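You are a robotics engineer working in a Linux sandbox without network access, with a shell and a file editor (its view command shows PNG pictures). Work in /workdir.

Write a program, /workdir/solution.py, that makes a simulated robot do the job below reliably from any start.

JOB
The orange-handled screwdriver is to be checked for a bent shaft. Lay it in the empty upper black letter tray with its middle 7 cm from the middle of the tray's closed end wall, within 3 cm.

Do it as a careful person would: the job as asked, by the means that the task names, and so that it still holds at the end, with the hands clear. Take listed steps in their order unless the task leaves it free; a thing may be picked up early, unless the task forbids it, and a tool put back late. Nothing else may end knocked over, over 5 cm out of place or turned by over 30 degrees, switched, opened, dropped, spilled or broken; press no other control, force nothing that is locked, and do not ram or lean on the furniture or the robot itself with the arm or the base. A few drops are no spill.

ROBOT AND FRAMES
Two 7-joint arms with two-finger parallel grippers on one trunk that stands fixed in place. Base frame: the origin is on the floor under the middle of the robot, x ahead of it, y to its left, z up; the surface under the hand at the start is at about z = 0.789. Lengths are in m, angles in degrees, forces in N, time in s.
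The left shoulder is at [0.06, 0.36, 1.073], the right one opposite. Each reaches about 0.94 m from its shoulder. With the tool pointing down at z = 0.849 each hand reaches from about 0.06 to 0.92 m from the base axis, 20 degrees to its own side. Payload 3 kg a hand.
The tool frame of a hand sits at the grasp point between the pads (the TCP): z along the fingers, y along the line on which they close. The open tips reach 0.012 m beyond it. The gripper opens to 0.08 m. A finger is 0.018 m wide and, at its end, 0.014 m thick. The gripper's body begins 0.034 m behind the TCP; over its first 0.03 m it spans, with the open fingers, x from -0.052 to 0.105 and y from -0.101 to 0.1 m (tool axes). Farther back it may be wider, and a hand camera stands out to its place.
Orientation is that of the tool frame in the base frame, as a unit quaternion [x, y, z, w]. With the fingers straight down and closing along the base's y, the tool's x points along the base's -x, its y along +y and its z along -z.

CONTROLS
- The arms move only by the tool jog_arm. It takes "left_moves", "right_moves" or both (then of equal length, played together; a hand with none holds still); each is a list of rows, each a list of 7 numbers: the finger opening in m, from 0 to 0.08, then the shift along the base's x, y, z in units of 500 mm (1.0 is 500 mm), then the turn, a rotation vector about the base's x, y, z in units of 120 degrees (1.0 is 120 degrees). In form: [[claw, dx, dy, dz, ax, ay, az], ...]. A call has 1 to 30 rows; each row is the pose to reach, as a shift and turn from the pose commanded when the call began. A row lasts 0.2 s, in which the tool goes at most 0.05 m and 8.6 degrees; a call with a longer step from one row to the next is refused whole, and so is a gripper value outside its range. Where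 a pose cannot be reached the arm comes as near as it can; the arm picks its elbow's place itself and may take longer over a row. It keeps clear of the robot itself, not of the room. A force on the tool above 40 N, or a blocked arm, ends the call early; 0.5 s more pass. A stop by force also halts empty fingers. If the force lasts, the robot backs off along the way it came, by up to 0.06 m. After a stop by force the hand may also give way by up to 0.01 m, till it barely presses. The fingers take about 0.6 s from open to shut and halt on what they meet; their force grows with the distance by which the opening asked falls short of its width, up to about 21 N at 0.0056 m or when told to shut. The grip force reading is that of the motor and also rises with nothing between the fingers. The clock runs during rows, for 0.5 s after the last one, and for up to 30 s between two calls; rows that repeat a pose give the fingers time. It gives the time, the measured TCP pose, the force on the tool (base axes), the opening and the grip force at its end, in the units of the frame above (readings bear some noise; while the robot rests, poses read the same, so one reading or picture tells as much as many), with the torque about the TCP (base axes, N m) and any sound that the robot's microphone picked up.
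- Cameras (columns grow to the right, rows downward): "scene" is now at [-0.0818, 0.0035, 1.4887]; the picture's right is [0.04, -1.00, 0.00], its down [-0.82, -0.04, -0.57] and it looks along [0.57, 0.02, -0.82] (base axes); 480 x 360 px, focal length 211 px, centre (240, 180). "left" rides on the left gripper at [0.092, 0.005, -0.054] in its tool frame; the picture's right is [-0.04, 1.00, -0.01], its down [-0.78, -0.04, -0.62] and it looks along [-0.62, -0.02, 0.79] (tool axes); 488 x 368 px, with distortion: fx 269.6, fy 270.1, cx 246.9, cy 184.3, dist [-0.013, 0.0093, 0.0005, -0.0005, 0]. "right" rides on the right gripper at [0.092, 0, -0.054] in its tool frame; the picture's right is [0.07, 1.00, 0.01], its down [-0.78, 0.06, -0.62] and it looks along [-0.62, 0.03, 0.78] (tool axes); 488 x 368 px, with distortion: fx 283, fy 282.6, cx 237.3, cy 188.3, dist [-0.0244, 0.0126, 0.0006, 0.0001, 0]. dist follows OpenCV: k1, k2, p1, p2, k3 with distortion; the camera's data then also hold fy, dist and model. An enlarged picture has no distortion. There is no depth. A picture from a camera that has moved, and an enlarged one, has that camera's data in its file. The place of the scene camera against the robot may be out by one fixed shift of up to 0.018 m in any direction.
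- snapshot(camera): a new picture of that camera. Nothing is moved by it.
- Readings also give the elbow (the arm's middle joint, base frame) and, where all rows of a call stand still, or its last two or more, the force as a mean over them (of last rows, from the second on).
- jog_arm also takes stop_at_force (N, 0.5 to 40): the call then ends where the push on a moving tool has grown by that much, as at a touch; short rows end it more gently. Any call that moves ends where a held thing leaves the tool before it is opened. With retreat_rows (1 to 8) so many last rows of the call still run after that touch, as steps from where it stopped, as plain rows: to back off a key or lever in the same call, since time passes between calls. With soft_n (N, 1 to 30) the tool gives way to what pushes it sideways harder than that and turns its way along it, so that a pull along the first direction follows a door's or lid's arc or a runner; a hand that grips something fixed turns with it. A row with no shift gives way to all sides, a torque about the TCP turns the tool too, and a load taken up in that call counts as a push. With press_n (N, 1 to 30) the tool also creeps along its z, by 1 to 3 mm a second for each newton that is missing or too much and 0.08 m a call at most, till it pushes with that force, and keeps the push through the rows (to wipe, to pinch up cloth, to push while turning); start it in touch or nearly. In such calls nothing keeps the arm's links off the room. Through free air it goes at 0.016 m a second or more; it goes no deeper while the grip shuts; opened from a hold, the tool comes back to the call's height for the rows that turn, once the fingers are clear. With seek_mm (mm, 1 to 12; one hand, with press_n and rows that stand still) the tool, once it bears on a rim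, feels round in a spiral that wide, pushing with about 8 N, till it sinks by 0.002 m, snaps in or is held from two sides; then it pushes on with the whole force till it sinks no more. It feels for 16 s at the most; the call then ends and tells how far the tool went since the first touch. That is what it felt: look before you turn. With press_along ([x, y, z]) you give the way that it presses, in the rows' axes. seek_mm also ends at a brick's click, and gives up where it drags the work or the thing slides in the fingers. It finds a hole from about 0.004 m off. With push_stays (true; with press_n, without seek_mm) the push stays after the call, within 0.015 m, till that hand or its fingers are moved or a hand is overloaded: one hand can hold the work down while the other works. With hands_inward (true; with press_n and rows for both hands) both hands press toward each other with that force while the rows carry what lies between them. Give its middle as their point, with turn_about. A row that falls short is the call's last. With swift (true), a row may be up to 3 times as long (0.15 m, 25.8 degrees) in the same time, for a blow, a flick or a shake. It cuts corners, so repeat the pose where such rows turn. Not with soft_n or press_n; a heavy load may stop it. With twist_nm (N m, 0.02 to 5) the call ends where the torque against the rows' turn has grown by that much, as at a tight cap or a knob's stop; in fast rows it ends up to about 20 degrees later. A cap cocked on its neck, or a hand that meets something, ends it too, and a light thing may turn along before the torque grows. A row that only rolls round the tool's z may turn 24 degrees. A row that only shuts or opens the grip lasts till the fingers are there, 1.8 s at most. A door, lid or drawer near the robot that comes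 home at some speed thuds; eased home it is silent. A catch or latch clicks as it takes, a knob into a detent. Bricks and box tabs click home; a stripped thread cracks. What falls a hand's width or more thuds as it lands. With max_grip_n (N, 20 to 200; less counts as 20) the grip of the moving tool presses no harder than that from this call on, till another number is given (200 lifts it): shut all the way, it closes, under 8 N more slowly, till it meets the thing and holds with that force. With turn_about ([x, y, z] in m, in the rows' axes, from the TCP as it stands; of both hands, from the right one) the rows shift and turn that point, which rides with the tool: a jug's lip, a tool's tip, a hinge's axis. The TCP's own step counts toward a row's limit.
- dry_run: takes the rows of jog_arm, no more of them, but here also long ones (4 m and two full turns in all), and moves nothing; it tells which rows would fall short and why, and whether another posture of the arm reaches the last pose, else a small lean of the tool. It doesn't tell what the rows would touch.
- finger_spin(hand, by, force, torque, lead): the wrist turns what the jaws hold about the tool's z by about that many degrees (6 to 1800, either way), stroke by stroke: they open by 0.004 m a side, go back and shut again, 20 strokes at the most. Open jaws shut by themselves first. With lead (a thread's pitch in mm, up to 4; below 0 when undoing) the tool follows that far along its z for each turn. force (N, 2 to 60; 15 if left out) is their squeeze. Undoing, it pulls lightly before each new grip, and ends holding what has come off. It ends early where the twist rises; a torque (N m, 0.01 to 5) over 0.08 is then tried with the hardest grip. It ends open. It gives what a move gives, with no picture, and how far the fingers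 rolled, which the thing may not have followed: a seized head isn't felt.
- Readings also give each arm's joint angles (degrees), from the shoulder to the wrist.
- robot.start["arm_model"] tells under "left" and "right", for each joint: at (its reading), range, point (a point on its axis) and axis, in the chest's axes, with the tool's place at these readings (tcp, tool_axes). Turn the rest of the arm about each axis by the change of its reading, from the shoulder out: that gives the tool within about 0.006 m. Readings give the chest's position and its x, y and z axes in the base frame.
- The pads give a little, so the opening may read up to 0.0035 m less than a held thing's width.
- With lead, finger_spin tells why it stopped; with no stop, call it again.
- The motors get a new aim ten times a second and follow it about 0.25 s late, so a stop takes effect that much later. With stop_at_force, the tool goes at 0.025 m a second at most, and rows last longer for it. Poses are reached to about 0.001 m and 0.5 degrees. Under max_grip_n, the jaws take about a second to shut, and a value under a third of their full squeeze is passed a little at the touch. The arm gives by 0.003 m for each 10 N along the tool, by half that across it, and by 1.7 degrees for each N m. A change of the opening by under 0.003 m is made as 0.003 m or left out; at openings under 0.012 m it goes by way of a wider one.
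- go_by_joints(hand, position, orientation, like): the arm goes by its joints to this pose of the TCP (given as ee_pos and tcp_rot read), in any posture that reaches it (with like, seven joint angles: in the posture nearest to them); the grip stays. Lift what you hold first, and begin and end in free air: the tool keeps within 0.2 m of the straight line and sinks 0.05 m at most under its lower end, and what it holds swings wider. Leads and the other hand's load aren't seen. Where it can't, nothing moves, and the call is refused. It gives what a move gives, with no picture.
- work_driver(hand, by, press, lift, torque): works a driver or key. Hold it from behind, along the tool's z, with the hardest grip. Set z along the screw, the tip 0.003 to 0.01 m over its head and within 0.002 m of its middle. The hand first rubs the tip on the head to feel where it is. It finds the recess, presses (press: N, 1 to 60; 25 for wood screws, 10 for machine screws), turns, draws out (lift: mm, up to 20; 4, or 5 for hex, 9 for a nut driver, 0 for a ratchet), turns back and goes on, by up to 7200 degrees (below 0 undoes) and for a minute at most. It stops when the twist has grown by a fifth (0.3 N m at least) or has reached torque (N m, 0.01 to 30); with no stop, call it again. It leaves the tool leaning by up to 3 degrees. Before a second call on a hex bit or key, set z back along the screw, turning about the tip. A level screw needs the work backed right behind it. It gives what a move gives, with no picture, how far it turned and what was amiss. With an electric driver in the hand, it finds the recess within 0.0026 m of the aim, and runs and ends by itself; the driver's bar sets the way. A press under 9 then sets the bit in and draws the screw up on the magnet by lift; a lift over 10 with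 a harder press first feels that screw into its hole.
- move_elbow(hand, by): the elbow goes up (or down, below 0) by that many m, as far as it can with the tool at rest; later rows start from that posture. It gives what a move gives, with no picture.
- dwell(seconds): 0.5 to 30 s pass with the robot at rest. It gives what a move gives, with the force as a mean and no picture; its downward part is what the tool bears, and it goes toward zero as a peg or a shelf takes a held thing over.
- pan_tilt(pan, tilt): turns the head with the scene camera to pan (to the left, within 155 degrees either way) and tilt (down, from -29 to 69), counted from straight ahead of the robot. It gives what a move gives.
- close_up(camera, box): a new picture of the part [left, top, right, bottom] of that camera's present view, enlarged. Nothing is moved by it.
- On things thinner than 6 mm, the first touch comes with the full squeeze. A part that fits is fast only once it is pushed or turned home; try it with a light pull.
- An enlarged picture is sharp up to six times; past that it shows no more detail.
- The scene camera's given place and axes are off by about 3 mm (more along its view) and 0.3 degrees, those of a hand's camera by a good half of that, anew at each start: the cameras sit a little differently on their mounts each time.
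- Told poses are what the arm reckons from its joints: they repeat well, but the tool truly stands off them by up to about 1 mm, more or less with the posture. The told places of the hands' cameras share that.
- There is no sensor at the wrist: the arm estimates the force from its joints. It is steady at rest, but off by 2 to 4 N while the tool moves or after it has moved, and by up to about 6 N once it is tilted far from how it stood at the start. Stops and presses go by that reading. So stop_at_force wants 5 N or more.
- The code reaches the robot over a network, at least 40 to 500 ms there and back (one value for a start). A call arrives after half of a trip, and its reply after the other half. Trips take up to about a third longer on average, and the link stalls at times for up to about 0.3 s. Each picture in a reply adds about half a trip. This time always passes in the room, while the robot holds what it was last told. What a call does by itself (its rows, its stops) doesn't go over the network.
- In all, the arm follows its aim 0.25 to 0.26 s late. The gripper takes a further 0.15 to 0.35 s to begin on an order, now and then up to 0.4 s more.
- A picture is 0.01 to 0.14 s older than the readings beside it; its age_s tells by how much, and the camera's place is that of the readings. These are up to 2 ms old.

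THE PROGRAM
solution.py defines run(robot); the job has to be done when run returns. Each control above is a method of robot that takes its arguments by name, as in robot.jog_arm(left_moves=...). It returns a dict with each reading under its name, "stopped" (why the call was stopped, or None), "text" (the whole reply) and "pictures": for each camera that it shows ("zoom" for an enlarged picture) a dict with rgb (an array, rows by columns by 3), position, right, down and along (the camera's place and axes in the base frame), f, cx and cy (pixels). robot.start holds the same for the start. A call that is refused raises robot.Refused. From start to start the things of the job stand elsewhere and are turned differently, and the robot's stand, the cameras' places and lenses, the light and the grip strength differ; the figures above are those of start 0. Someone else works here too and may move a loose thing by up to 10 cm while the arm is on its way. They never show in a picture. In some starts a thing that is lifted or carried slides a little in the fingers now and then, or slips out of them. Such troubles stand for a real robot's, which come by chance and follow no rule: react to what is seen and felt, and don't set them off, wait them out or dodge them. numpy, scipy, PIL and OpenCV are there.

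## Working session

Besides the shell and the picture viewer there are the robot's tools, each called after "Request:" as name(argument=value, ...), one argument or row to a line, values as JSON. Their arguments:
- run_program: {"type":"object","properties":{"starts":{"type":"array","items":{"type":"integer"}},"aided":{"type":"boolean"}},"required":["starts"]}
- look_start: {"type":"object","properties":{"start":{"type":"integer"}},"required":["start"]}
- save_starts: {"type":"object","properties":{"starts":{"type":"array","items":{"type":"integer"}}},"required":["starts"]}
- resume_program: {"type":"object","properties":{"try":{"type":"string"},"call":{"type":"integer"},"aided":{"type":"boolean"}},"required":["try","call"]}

Start 0 reads:
clock: 0.0
left_ee_pos: [0.5152, 0.1589, 1.0303]
left_tcp_rot: [0.0, 1.0, 0.0, 0.0]
left_force: [0.0, 0.0, 0.0]
left_ft_torque: [0.0, 0.0, 0.0]
left_grip_width: 0.0801
left_grip_force: 0.1
left_joint angles: [19.1, -5.8, 4.7, 131.7, 0.6, 54.1, 23.4]
left_elbow: [0.1049, 0.3371, 1.396]
right_ee_pos: [0.5422, -0.2221, 1.0341]
right_tcp_rot: [0.0, 1.0, 0.0, 0.0]
right_force: [0.0, 0.0, 0.0]
right_ft_torque: [0.0, 0.0, 0.0]
right_grip_width: 0.0801
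right_grip_force: 0.0
right_joint angles: [10.5, -5.5, 5.3, 130.7, 0.6, 54.8, 15.5]
right_elbow: [0.1099, -0.3431, 1.395]
chest position: [-0.0001, 0.0, 1.073]
chest axes: [[1.0, 0.0001, 0.0], [-0.0001, 1.0, 0.0], [0.0, 0.0, 1.0]]
head pan, tilt: [2.5, 55.1]
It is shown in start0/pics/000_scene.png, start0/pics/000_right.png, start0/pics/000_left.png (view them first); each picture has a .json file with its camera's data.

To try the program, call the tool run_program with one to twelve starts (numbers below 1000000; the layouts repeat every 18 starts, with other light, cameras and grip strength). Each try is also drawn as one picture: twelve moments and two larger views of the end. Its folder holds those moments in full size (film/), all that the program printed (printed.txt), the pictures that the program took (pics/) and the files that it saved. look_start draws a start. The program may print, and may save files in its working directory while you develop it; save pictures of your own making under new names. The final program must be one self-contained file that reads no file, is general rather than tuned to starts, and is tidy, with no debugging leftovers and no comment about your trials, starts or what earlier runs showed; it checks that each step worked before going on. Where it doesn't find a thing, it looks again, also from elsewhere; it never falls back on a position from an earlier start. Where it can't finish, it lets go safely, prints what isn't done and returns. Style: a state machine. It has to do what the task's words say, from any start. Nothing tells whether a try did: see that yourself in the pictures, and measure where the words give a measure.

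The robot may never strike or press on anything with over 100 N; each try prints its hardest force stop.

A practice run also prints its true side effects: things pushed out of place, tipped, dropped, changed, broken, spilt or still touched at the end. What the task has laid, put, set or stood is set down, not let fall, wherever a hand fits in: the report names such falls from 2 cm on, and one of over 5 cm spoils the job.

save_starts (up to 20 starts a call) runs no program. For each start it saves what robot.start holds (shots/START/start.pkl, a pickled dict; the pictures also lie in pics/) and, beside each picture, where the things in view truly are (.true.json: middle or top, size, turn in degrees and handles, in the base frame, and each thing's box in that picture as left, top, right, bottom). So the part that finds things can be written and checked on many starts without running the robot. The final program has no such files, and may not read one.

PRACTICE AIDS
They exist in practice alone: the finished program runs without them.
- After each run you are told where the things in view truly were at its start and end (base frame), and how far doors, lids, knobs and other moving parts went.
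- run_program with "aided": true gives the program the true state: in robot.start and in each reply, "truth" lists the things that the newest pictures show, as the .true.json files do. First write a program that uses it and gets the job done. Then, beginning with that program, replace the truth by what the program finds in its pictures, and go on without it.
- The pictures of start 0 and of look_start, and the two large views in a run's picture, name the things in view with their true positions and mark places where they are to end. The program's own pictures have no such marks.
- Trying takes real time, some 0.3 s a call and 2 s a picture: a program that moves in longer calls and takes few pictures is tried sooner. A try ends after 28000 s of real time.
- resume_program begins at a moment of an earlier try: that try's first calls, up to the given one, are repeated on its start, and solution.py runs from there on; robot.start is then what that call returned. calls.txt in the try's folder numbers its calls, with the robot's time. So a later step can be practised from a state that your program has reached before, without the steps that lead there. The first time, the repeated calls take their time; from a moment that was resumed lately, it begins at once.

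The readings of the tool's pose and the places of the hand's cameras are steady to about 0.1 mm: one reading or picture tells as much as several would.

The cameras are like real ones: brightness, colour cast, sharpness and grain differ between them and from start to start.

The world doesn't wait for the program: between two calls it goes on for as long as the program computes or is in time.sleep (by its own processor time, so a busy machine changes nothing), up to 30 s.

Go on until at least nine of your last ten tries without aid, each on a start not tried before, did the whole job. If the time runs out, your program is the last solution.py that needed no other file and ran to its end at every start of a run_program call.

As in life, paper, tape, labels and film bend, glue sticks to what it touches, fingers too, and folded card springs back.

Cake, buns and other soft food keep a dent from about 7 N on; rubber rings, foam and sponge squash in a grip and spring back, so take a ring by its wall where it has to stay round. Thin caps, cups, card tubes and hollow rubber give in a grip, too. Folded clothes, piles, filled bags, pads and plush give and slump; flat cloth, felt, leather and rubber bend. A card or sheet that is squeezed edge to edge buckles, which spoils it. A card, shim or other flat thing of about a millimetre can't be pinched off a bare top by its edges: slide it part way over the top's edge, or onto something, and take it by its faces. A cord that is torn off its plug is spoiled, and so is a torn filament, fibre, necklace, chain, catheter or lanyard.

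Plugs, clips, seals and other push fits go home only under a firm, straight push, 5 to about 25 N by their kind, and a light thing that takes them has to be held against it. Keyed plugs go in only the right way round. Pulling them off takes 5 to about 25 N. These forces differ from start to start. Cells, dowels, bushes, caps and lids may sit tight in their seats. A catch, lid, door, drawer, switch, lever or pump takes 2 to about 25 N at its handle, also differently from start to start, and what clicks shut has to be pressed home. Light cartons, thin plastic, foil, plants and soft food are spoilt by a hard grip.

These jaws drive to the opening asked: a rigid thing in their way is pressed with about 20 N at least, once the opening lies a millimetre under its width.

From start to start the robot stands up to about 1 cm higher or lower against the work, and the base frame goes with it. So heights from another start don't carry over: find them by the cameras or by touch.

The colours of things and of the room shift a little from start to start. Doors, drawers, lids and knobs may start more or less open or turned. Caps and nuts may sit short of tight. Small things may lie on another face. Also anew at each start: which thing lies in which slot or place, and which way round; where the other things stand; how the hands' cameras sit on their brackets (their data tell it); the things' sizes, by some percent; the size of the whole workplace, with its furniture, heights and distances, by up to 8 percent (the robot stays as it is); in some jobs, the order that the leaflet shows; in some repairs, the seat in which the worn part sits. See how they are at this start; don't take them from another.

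```bash
cd /workdir && ls -laR . | head -50 && cat start0/pics/*.json; nproc; free -g; python3 -c "import cv2, scipy, numpy; print(cv2.__version__, scipy.__version__, numpy.__version__)"; python3 --version; pip list 2>/dev/null
```

```text
.:
total 16
drwxr-xr-x  4 agent agent 4096 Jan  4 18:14 .
drwxr-xr-x 22 root  root  4096 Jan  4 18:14 ..
drwxr-xr-x  2 agent agent 4096 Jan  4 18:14 pics
drwxr-xr-x  3 agent agent 4096 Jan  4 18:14 start0

./pics:
total 8
drwxr-xr-x 2 agent agent 4096 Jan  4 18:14 .
drwxr-xr-x 4 agent agent 4096 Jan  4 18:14 ..

./start0:
total 12
drwxr-xr-x 3 agent agent 4096 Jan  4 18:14 .
drwxr-xr-x 4 agent agent 4096 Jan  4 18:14 ..
drwxr-xr-x 2 agent agent 4096 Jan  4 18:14 pics

./start0/pics:
total 804
drwxr-xr-x 2 agent agent   4096 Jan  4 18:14 .
drwxr-xr-x 3 agent agent   4096 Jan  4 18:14 ..
-rw-r--r-- 1 agent agent    274 Jan  1  1970 000_left.json
-rw-r--r-- 1 agent agent 213998 Jan  1  1970 000_left.png
-rw-r--r-- 1 agent agent    276 Jan  1  1970 000_right.json
-rw-r--r-- 1 agent agent 284658 Jan  1  1970 000_right.png
-rw-r--r-- 1 agent agent    197 Jan  1  1970 000_scene.json
-rw-r--r-- 1 agent agent 296805 Jan  1  1970 000_scene.png
{"position": [0.4232, 0.1634, 1.083], "right": [0.0406, 0.9991, 0.0131], "down": [0.7832, -0.04, 0.6205], "along": [0.6204, -0.0149, -0.7841], "f": 269.6, "cx": 246.9, "cy": 184.3, "fy": 270.1, "dist": [-0.013, 0.0093, 0.0005, -0.0005, 0], "model": "radial", "age_s": 0.035}{"position": [0.4489, -0.2223, 1.0874], "right": [-0.0691, 0.9976, -0.0127], "down": [0.7811, 0.062, 0.6213], "along": [0.6206, 0.033, -0.7834], "f": 283.0, "cx": 237.3, "cy": 188.3, "fy": 282.6, "dist": [-0.0244, 0.0126, 0.0006, 0.0001, 0], "model": "radial", "age_s": 0.043}{"position": [-0.0818, 0.0035, 1.4887], "right": [0.043, -0.9991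, 0.0], "down": [-0.8193, -0.0353, -0.5722], "along": [0.5717, 0.0246, -0.8201], "f": 210.6, "cx": 240.0, "cy": 180.0, "age_s": 0.05}2
               total        used        free      shared  buff/cache   available
Mem:               3           0           3           0           0           3
Swap:              0           0           0
4.12.0 1.16.1 2.3.5
Python 3.13.15
```

View /workdir/start0/pics/000_scene.png

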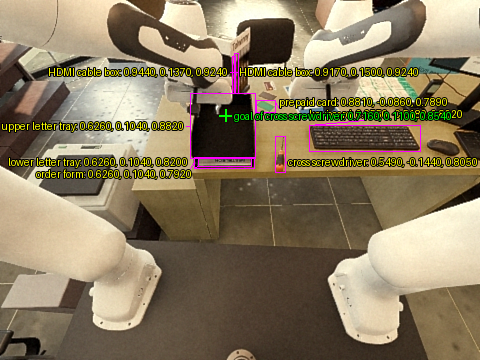

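View /workdir/start0/pics/000_right.png

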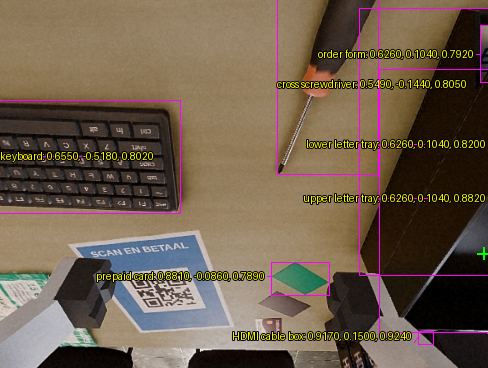

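View /workdir/start0/pics/000_left.png

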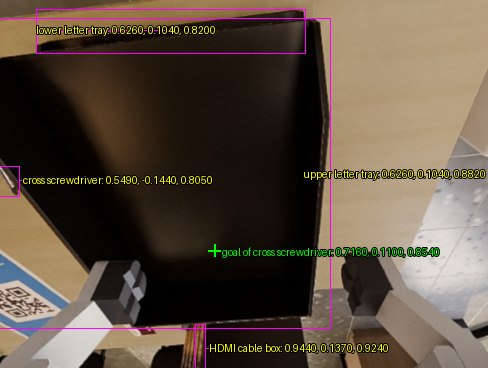

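Request:
save_starts(
  starts=[0,1,2,3,4,5,6,7,8,9,10,11,12,13,14,15,16,17],
)

```text
shots/0: start.pkl, pics/000_scene.true.json, pics/000_right.true.json, pics/000_left.true.json
shots/1: start.pkl, pics/000_scene.true.json, pics/000_right.true.json, pics/000_left.true.json
shots/2: start.pkl, pics/000_scene.true.json, pics/000_right.true.json, pics/000_left.true.json
shots/3: start.pkl, pics/000_scene.true.json, pics/000_right.true.json, pics/000_left.true.json
shots/4: start.pkl, pics/000_scene.true.json, pics/000_right.true.json, pics/000_left.true.json
shots/5: start.pkl, pics/000_scene.true.json, pics/000_right.true.json, pics/000_left.true.json
shots/6: start.pkl, pics/000_scene.true.json, pics/000_right.true.json, pics/000_left.true.json
shots/7: start.pkl, pics/000_scene.true.json, pics/000_right.true.json, pics/000_left.true.json
shots/8: start.pkl, pics/000_scene.true.json, pics/000_right.true.json, pics/000_left.true.json
shots/9: start.pkl, pics/000_scene.true.json, pics/000_right.true.json, pics/000_left.true.json
shots/10: start.pkl, pics/000_scene.true.json, pics/000_right.true.json, pics/000_left.true.json
shots/11: start.pkl, pics/000_scene.true.json, pics/000_right.true.json, pics/000_left.true.json
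shots/12: start.pkl, pics/000_scene.true.json, pics/000_right.true.json, pics/000_left.true.json
shots/13: start.pkl, pics/000_scene.true.json, pics/000_right.true.json, pics/000_left.true.json
shots/14: start.pkl, pics/000_scene.true.json, pics/000_right.true.json, pics/000_left.true.json
shots/15: start.pkl, pics/000_scene.true.json, pics/000_right.true.json, pics/000_left.true.json
shots/16: start.pkl, pics/000_scene.true.json, pics/000_right.true.json, pics/000_left.true.json
shots/17: start.pkl, pics/000_scene.true.json, pics/000_right.true.json, pics/000_left.true.json
```

```bash
cd /workdir && ls -R shots/0 && cat shots/0/pics/000_scene.true.json && python3 -c "
import pickle
d=pickle.load(open('shots/0/start.pkl','rb'))
for k,v in d.items():
    if k=='pictures':
        for c,p in v.items(): print(c,{kk:(vv if kk!='rgb' else vv.shape) for kk,vv in p.items()})
    else: print(repr(k),':',repr(v))
"
```

```text
shots/0:
pics
start.pkl

shots/0/pics:
000_left.json
000_left.png
000_left.true.json
000_right.json
000_right.png
000_right.true.json
000_scene.json
000_scene.png
000_scene.true.json
{"time_s": 0.0, "things": [{"name": "cross screwdriver", "centre": [0.549, -0.144, 0.805], "size": [0.211, 0.035, 0.032], "yaw": -9.0, "tilt": 0, "foot_top_z": [0.789, 0.821], "handles": [[0.491, -0.135, 0.804]], "box": [275, 136, 285, 172]}, {"name": "upper letter tray inside", "top": [0.626, 0.104, 0.854], "size": [0.322, 0.232], "yaw": 4.0}, {"name": "upper letter tray", "centre": [0.626, 0.104, 0.882], "size": [0.332, 0.245, 0.062], "yaw": 4.0, "tilt": 0, "foot_top_z": [0.851, 0.913], "box": [190, 93, 255, 158]}, {"name": "lower letter tray", "centre": [0.626, 0.104, 0.82], "size": [0.332, 0.245, 0.062], "yaw": 4.0, "tilt": 0, "foot_top_z": [0.789, 0.851], "box": [194, 157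, 254, 168]}, {"name": "order form", "centre": [0.626, 0.104, 0.792], "corners": [[0.773, 0.222, 0.793], [0.466, 0.203, 0.793], [0.479, -0.014, 0.792], [0.787, 0.005, 0.792]], "top_z": 0.793, "own_corners": [[0.787, 0.005, 0.792], [0.773, 0.222, 0.793], [0.466, 0.203, 0.793], [0.479, -0.014, 0.792]], "lies_open": 1.0, "box": [198, 158, 251, 166]}, {"name": "keyboard", "centre": [0.655, -0.518, 0.802], "size": [0.457, 0.14, 0.027], "yaw": -88.0, "tilt": 0, "foot_top_z": [0.789, 0.816], "box": [309, 125, 420, 151]}, {"name": "HDMI cable box", "centre": [0.917, 0.15, 0.924], "size": [0.156, 0.027, 0.218], "yaw": 64.0, "tilt": 0, "foot_top_z": [0.815, 1.033], "box": [232, 56, 235, 93]}, {"name": "prepaid card", "centre": [0.881, -0.086, 0.789], "size": [0.089, 0.056, 0.001], "yaw": -127.0, "tilt": 180, "foot_top_z": [0.789, 0.79], "box": [256, 100, 275, 112]}, {"name": "HDMI cable box", "centre": [0.944, 0.137, 0.924], "size": [0.156, 0.027, 0.218], "yaw": 64.0, "tilt": 0, "foot_top_z": [0.815, 1.033], "box": [234, 53, 238, 93]}]}'stopped' : None
'text' : 'clock: 0.0\nleft_ee_pos: [0.5152, 0.1589, 1.0303]\nleft_tcp_rot: [0.0, 1.0, 0.0, 0.0]\nleft_force: [0.0, 0.0, 0.0]\nleft_ft_torque: [0.0, 0.0, 0.0]\nleft_grip_width: 0.0801\nleft_grip_force: 0.1\nleft_joint angles: [19.1, -5.8, 4.7, 131.7, 0.6, 54.1, 23.4]\nleft_elbow: [0.1049, 0.3371, 1.396]\nright_ee_pos: [0.5422, -0.2221, 1.0341]\nright_tcp_rot: [0.0, 1.0, 0.0, 0.0]\nright_force: [0.0, 0.0, 0.0]\nright_ft_torque: [0.0, 0.0, 0.0]\nright_grip_width: 0.0801\nright_grip_force: 0.0\nright_joint angles: [10.5, -5.5, 5.3, 130.7, 0.6, 54.8, 15.5]\nright_elbow: [0.1099, -0.3431, 1.395]\nchest position: [-0.0001, 0.0, 1.073]\nchest axes: [[1.0, 0.0001, 0.0], [-0.0001, 1.0, 0.0], [0.0, 0.0, 1.0]]\nhead pan, tilt: [2.5, 55.1]'
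'clock' : 0.0
'left_ee_pos' : [0.5152, 0.1589, 1.0303]
'left_tcp_rot' : [0.0, 1.0, 0.0, 0.0]
'left_force' : [0.0, 0.0, 0.0]
'left_ft_torque' : [0.0, 0.0, 0.0]
'left_grip_width' : 0.0801
'left_grip_force' : 0.1
'left_joint angles' : [19.1, -5.8, 4.7, 131.7, 0.6, 54.1, 23.4]
'left_elbow' : [0.1049, 0.3371, 1.396]
'right_ee_pos' : [0.5422, -0.2221, 1.0341]
'right_tcp_rot' : [0.0, 1.0, 0.0, 0.0]
'right_force' : [0.0, 0.0, 0.0]
'right_ft_torque' : [0.0, 0.0, 0.0]
'right_grip_width' : 0.0801
'right_grip_force' : 0.0
'right_joint angles' : [10.5, -5.5, 5.3, 130.7, 0.6, 54.8, 15.5]
'right_elbow' : [0.1099, -0.3431, 1.395]
'chest position' : [-0.0001, 0.0, 1.073]
'chest axes' : [[1.0, 0.0001, 0.0], [-0.0001, 1.0, 0.0], [0.0, 0.0, 1.0]]
'head pan, tilt' : [2.5, 55.1]
scene {'position': array([-0.0818,  0.0035,  1.4887]), 'right': array([ 0.043 , -0.9991,  0.    ]), 'down': array([-0.8193, -0.0353, -0.5722]), 'along': array([ 0.5717,  0.0246, -0.8201]), 'f': 210.6, 'cx': 240.0, 'cy': 180.0, 'age_s': 0.05, 'rgb': (360, 480, 3)}
right {'position': array([ 0.4489, -0.2223,  1.0874]), 'right': array([-0.0691,  0.9976, -0.0127]), 'down': array([0.7811, 0.062 , 0.6213]), 'along': array([ 0.6206,  0.033 , -0.7834]), 'f': 283.0, 'cx': 237.3, 'cy': 188.3, 'fy': 282.6, 'dist': array([-0.0244,  0.0126,  0.0006,  0.0001,  0.    ]), 'model': 'radial', 'age_s': 0.043, 'rgb': (368, 488, 3)}
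left {'position': array([0.4232, 0.1634, 1.083 ]), 'right': array([0.0406, 0.9991, 0.0131]), 'down': array([ 0.7832, -0.04  ,  0.6205]), 'along': array([ 0.6204, -0.0149, -0.7841]), 'f': 269.6, 'cx': 246.9, 'cy': 184.3, 'fy': 270.1, 'dist': array([-0.013 ,  0.0093,  0.0005, -0.0005,  0.    ]), 'model': 'radial', 'age_s': 0.035, 'rgb': (368, 488, 3)}
'arm_model' : {'left': {'at': [19.13, -5.77, 4.65, 131.66, 0.57, 54.08, 23.42], 'range': [[-164.0, 164.0], [-99.0, 99.0], [-164.0, 164.0], [6.0, 174.0], [-164.0, 164.0], [-33.0, 179.0], [-209.0, 119.0]], 'point': [[0.06, 0.36, 0.0], [0.06, 0.36, 0.0], [0.03, 0.3704, 0.3144], [0.1051, 0.3373, 0.3227], [0.4346, 0.1937, 0.1642], [0.4346, 0.1937, 0.1642], [0.5153, 0.1587, 0.0572]], 'axis': [[0.0, 0.0, -1.0], [0.3277, 0.9448, 0.0], [0.0949, -0.0329, -0.9949], [0.4029, 0.9152, 0.0082], [-0.7432, 0.3219, 0.5866], [0.3975, 0.9176, 0.0001], [-0.0001, -0.0001, 1.0]], 'slides': [False, False, False, False, False, False, False], 'tcp': [0.5153, 0.1587, -0.0428], 'tool_axes': [[-1.0, 0.0, -0.0001], [0.0, 1.0, 0.0001], [0.0001, 0.0001, -1.0]]}, 'right': {'at': [10.55, -5.45, 5.34, 130.67, 0.62, 54.78, 15.47], 'range': [[-164.0, 164.0], [-99.0, 99.0], [-164.0, 164.0], [6.0, 174.0], [-164.0, 164.0], [-33.0, 179.0], [-209.0, 119.0]], 'point': [[0.06, -0.36, 0.0], [0.06, -0.36, 0.0], [0.0305, -0.3655, 0.3146], [0.1095, -0.343, 0.3224], [0.4573, -0.2456, 0.1682], [0.4573, -0.2456, 0.1682], [0.5421, -0.2221, 0.0612]], 'axis': [[0.0, 0.0, 1.0], [-0.1831, 0.9831, 0.0], [-0.0934, -0.0174, 0.9955], [-0.2733, 0.9619, -0.0088], [0.787, 0.2183, -0.577], [-0.2672, 0.9636, 0.0001], [-0.0003, 0.0, -1.0]], 'slides': [False, False, False, False, False, False, False], 'tcp': [0.5421, -0.2221, -0.0388], 'tool_axes': [[-1.0, -0.0005, 0.0003], [-0.0005, 1.0, 0.0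], [-0.0003, 0.0, -1.0]]}}
```

```bash
cd /workdir && mkdir -p dev && python3 -c "
import pickle,cv2,numpy as np
for g in range(3):
  ims=[]
  for s in range(6*g,6*g+6):
    d=pickle.load(open(f'shots/{s}/start.pkl','rb'))
    im=d['pictures']['scene']['rgb'][:,:,::-1].copy()
    im=cv2.resize(im[10:250,40:440],None,fx=2,fy=2,interpolation=cv2.INTER_CUBIC)
    cv2.putText(im,str(s),(5,25),0,1,(0,255,0),2)
    ims.append(im)
  cv2.imwrite(f'dev/m{g}.png',np.vstack([np.hstack(ims[i:i+2]) for i in (0,2,4)]))
"
python3 -c "
import json
for s in range(18):
    t=json.load(open(f'/workdir/shots/{s}/pics/000_scene.true.json'))
    print(s)
    for x in (t if isinstance(t,list) else t['things']): print('   ',x)
" | cut -c1-250 | head -30
```

```text
0
    {'name': 'cross screwdriver', 'centre': [0.549, -0.144, 0.805], 'size': [0.211, 0.035, 0.032], 'yaw': -9.0, 'tilt': 0, 'foot_top_z': [0.789, 0.821], 'handles': [[0.491, -0.135, 0.804]], 'box': [275, 136, 285, 172]}
    {'name': 'upper letter tray inside', 'top': [0.626, 0.104, 0.854], 'size': [0.322, 0.232], 'yaw': 4.0}
    {'name': 'upper letter tray', 'centre': [0.626, 0.104, 0.882], 'size': [0.332, 0.245, 0.062], 'yaw': 4.0, 'tilt': 0, 'foot_top_z': [0.851, 0.913], 'box': [190, 93, 255, 158]}
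    {'name': 'lower letter tray', 'centre': [0.626, 0.104, 0.82], 'size': [0.332, 0.245, 0.062], 'yaw': 4.0, 'tilt': 0, 'foot_top_z': [0.789, 0.851], 'box': [194, 157, 254, 168]}
    {'name': 'order form', 'centre': [0.626, 0.104, 0.792], 'corners': [[0.773, 0.222, 0.793], [0.466, 0.203, 0.793], [0.479, -0.014, 0.792], [0.787, 0.005, 0.792]], 'top_z': 0.793, 'own_corners': [[0.787, 0.005, 0.792], [0.773, 0.222, 0.793], [0.466
    {'name': 'keyboard', 'centre': [0.655, -0.518, 0.802], 'size': [0.457, 0.14, 0.027], 'yaw': -88.0, 'tilt': 0, 'foot_top_z': [0.789, 0.816], 'box': [309, 125, 420, 151]}
    {'name': 'HDMI cable box', 'centre': [0.917, 0.15, 0.924], 'size': [0.156, 0.027, 0.218], 'yaw': 64.0, 'tilt': 0, 'foot_top_z': [0.815, 1.033], 'box': [232, 56, 235, 93]}
    {'name': 'prepaid card', 'centre': [0.881, -0.086, 0.789], 'size': [0.089, 0.056, 0.001], 'yaw': -127.0, 'tilt': 180, 'foot_top_z': [0.789, 0.79], 'box': [256, 100, 275, 112]}
    {'name': 'HDMI cable box', 'centre': [0.944, 0.137, 0.924], 'size': [0.156, 0.027, 0.218], 'yaw': 64.0, 'tilt': 0, 'foot_top_z': [0.815, 1.033], 'box': [234, 53, 238, 93]}
1
    {'name': 'cross screwdriver', 'centre': [0.516, 0.021, 0.797], 'size': [0.214, 0.035, 0.032], 'yaw': 12.0, 'tilt': 0, 'foot_top_z': [0.78, 0.813], 'handles': [[0.458, 0.008, 0.796]], 'box': [302, 195, 312, 240]}
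    {'name': 'upper letter tray inside', 'top': [0.576, 0.191, 0.846], 'size': [0.321, 0.232], 'yaw': 5.0}
    {'name': 'upper letter tray', 'centre': [0.576, 0.191, 0.874], 'size': [0.331, 0.244, 0.062], 'yaw': 5.0, 'tilt': 0, 'foot_top_z': [0.843, 0.905], 'box': [226, 146, 309, 223]}
    {'name': 'lower letter tray', 'centre': [0.576, 0.191, 0.812], 'size': [0.331, 0.244, 0.062], 'yaw': 5.0, 'tilt': 0, 'foot_top_z': [0.78, 0.843], 'box': [227, 206, 293, 233]}
    {'name': 'order form', 'centre': [0.576, 0.191, 0.784], 'corners': [[0.72, 0.311, 0.784], [0.414, 0.287, 0.784], [0.431, 0.07, 0.784], [0.737, 0.094, 0.784]], 'top_z': 0.785, 'own_corners': [[0.737, 0.094, 0.784], [0.72, 0.311, 0.784], [0.414, 0.
    {'name': 'keyboard', 'centre': [0.614, -0.429, 0.794], 'size': [0.455, 0.14, 0.027], 'yaw': -87.0, 'tilt': 0, 'foot_top_z': [0.78, 0.807], 'box': [370, 203, 480, 264]}
    {'name': 'HDMI cable box', 'centre': [0.831, 0.229, 0.915], 'size': [0.155, 0.027, 0.217], 'yaw': 95.0, 'tilt': 0, 'foot_top_z': [0.806, 1.024]}
    {'name': 'HDMI cable box', 'centre': [0.861, 0.232, 0.915], 'size': [0.155, 0.027, 0.217], 'yaw': 95.0, 'tilt': 0, 'foot_top_z': [0.806, 1.024]}
    {'name': 'prepaid card', 'centre': [0.809, 0.049, 0.781], 'size': [0.089, 0.056, 0.001], 'yaw': 48.0, 'tilt': 0, 'foot_top_z': [0.78, 0.782], 'box': [306, 161, 324, 176]}
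    {'name': 'cable display', 'centre': [0.9, 0.233, 0.936], 'size': [0.181, 0.207, 0.31], 'yaw': 95.0, 'tilt': 0, 'foot_top_z': [0.78, 1.091], 'box': [263, 86, 313, 150]}
    {'name': 'HDMI cable box', 'centre': [0.891, 0.235, 0.915], 'size': [0.155, 0.027, 0.217], 'yaw': 95.0, 'tilt': 0, 'foot_top_z': [0.806, 1.024]}
    {'name': 'payment leaflet', 'centre': [0.9, -0.24, 0.781], 'corners': [[1.022, -0.097, 0.781], [0.724, -0.174, 0.781], [0.779, -0.384, 0.781], [1.076, -0.307, 0.781]], 'top_z': 0.782, 'own_corners': [[1.076, -0.307, 0.781], [1.022, -0.097, 0.781]
2
    {'name': 'cross screwdriver', 'centre': [0.593, -0.177, 0.812], 'size': [0.222, 0.037, 0.033], 'yaw': -5.0, 'tilt': 0, 'foot_top_z': [0.795, 0.829], 'handles': [[0.532, -0.172, 0.811]], 'box': [307, 213, 315, 249]}
    {'name': 'upper letter tray inside', 'top': [0.629, 0.159, 0.861], 'size': [0.326, 0.236], 'yaw': 0.0}
    {'name': 'upper letter tray', 'centre': [0.629, 0.159, 0.89], 'size': [0.337, 0.248, 0.063], 'yaw': 0.0, 'tilt': 0, 'foot_top_z': [0.858, 0.921], 'box': [206, 174, 270, 236]}
    {'name': 'lower letter tray', 'centre': [0.629, 0.159, 0.827], 'size': [0.337, 0.248, 0.063], 'yaw': 0.0, 'tilt': 0, 'foot_top_z': [0.795, 0.858], 'box': [208, 220, 266, 246]}
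    {'name': 'order form', 'centre': [0.629, 0.159, 0.799], 'corners': [[0.785, 0.27, 0.799], [0.473, 0.269, 0.799], [0.473, 0.048, 0.798], [0.786, 0.049, 0.798]], 'top_z': 0.799, 'own_corners': [[0.786, 0.049, 0.798], [0.785, 0.27, 0.799], [0.473, 0
    {'name': 'keyboard', 'centre': [0.621, -0.472, 0.809], 'size': [0.463, 0.142, 0.027], 'yaw': -92.0, 'tilt': 0, 'foot_top_z': [0.795, 0.822], 'box': [322, 214, 446, 260]}Traceback (most recent call last):
  File "<string>", line 6, in <module>
    for x in (t if isinstance(t,list) else t['things']): print('   ',x)
                                                         ~~~~~^^^^^^^^^
BrokenPipeError: [Errno 32] Broken pipe
```

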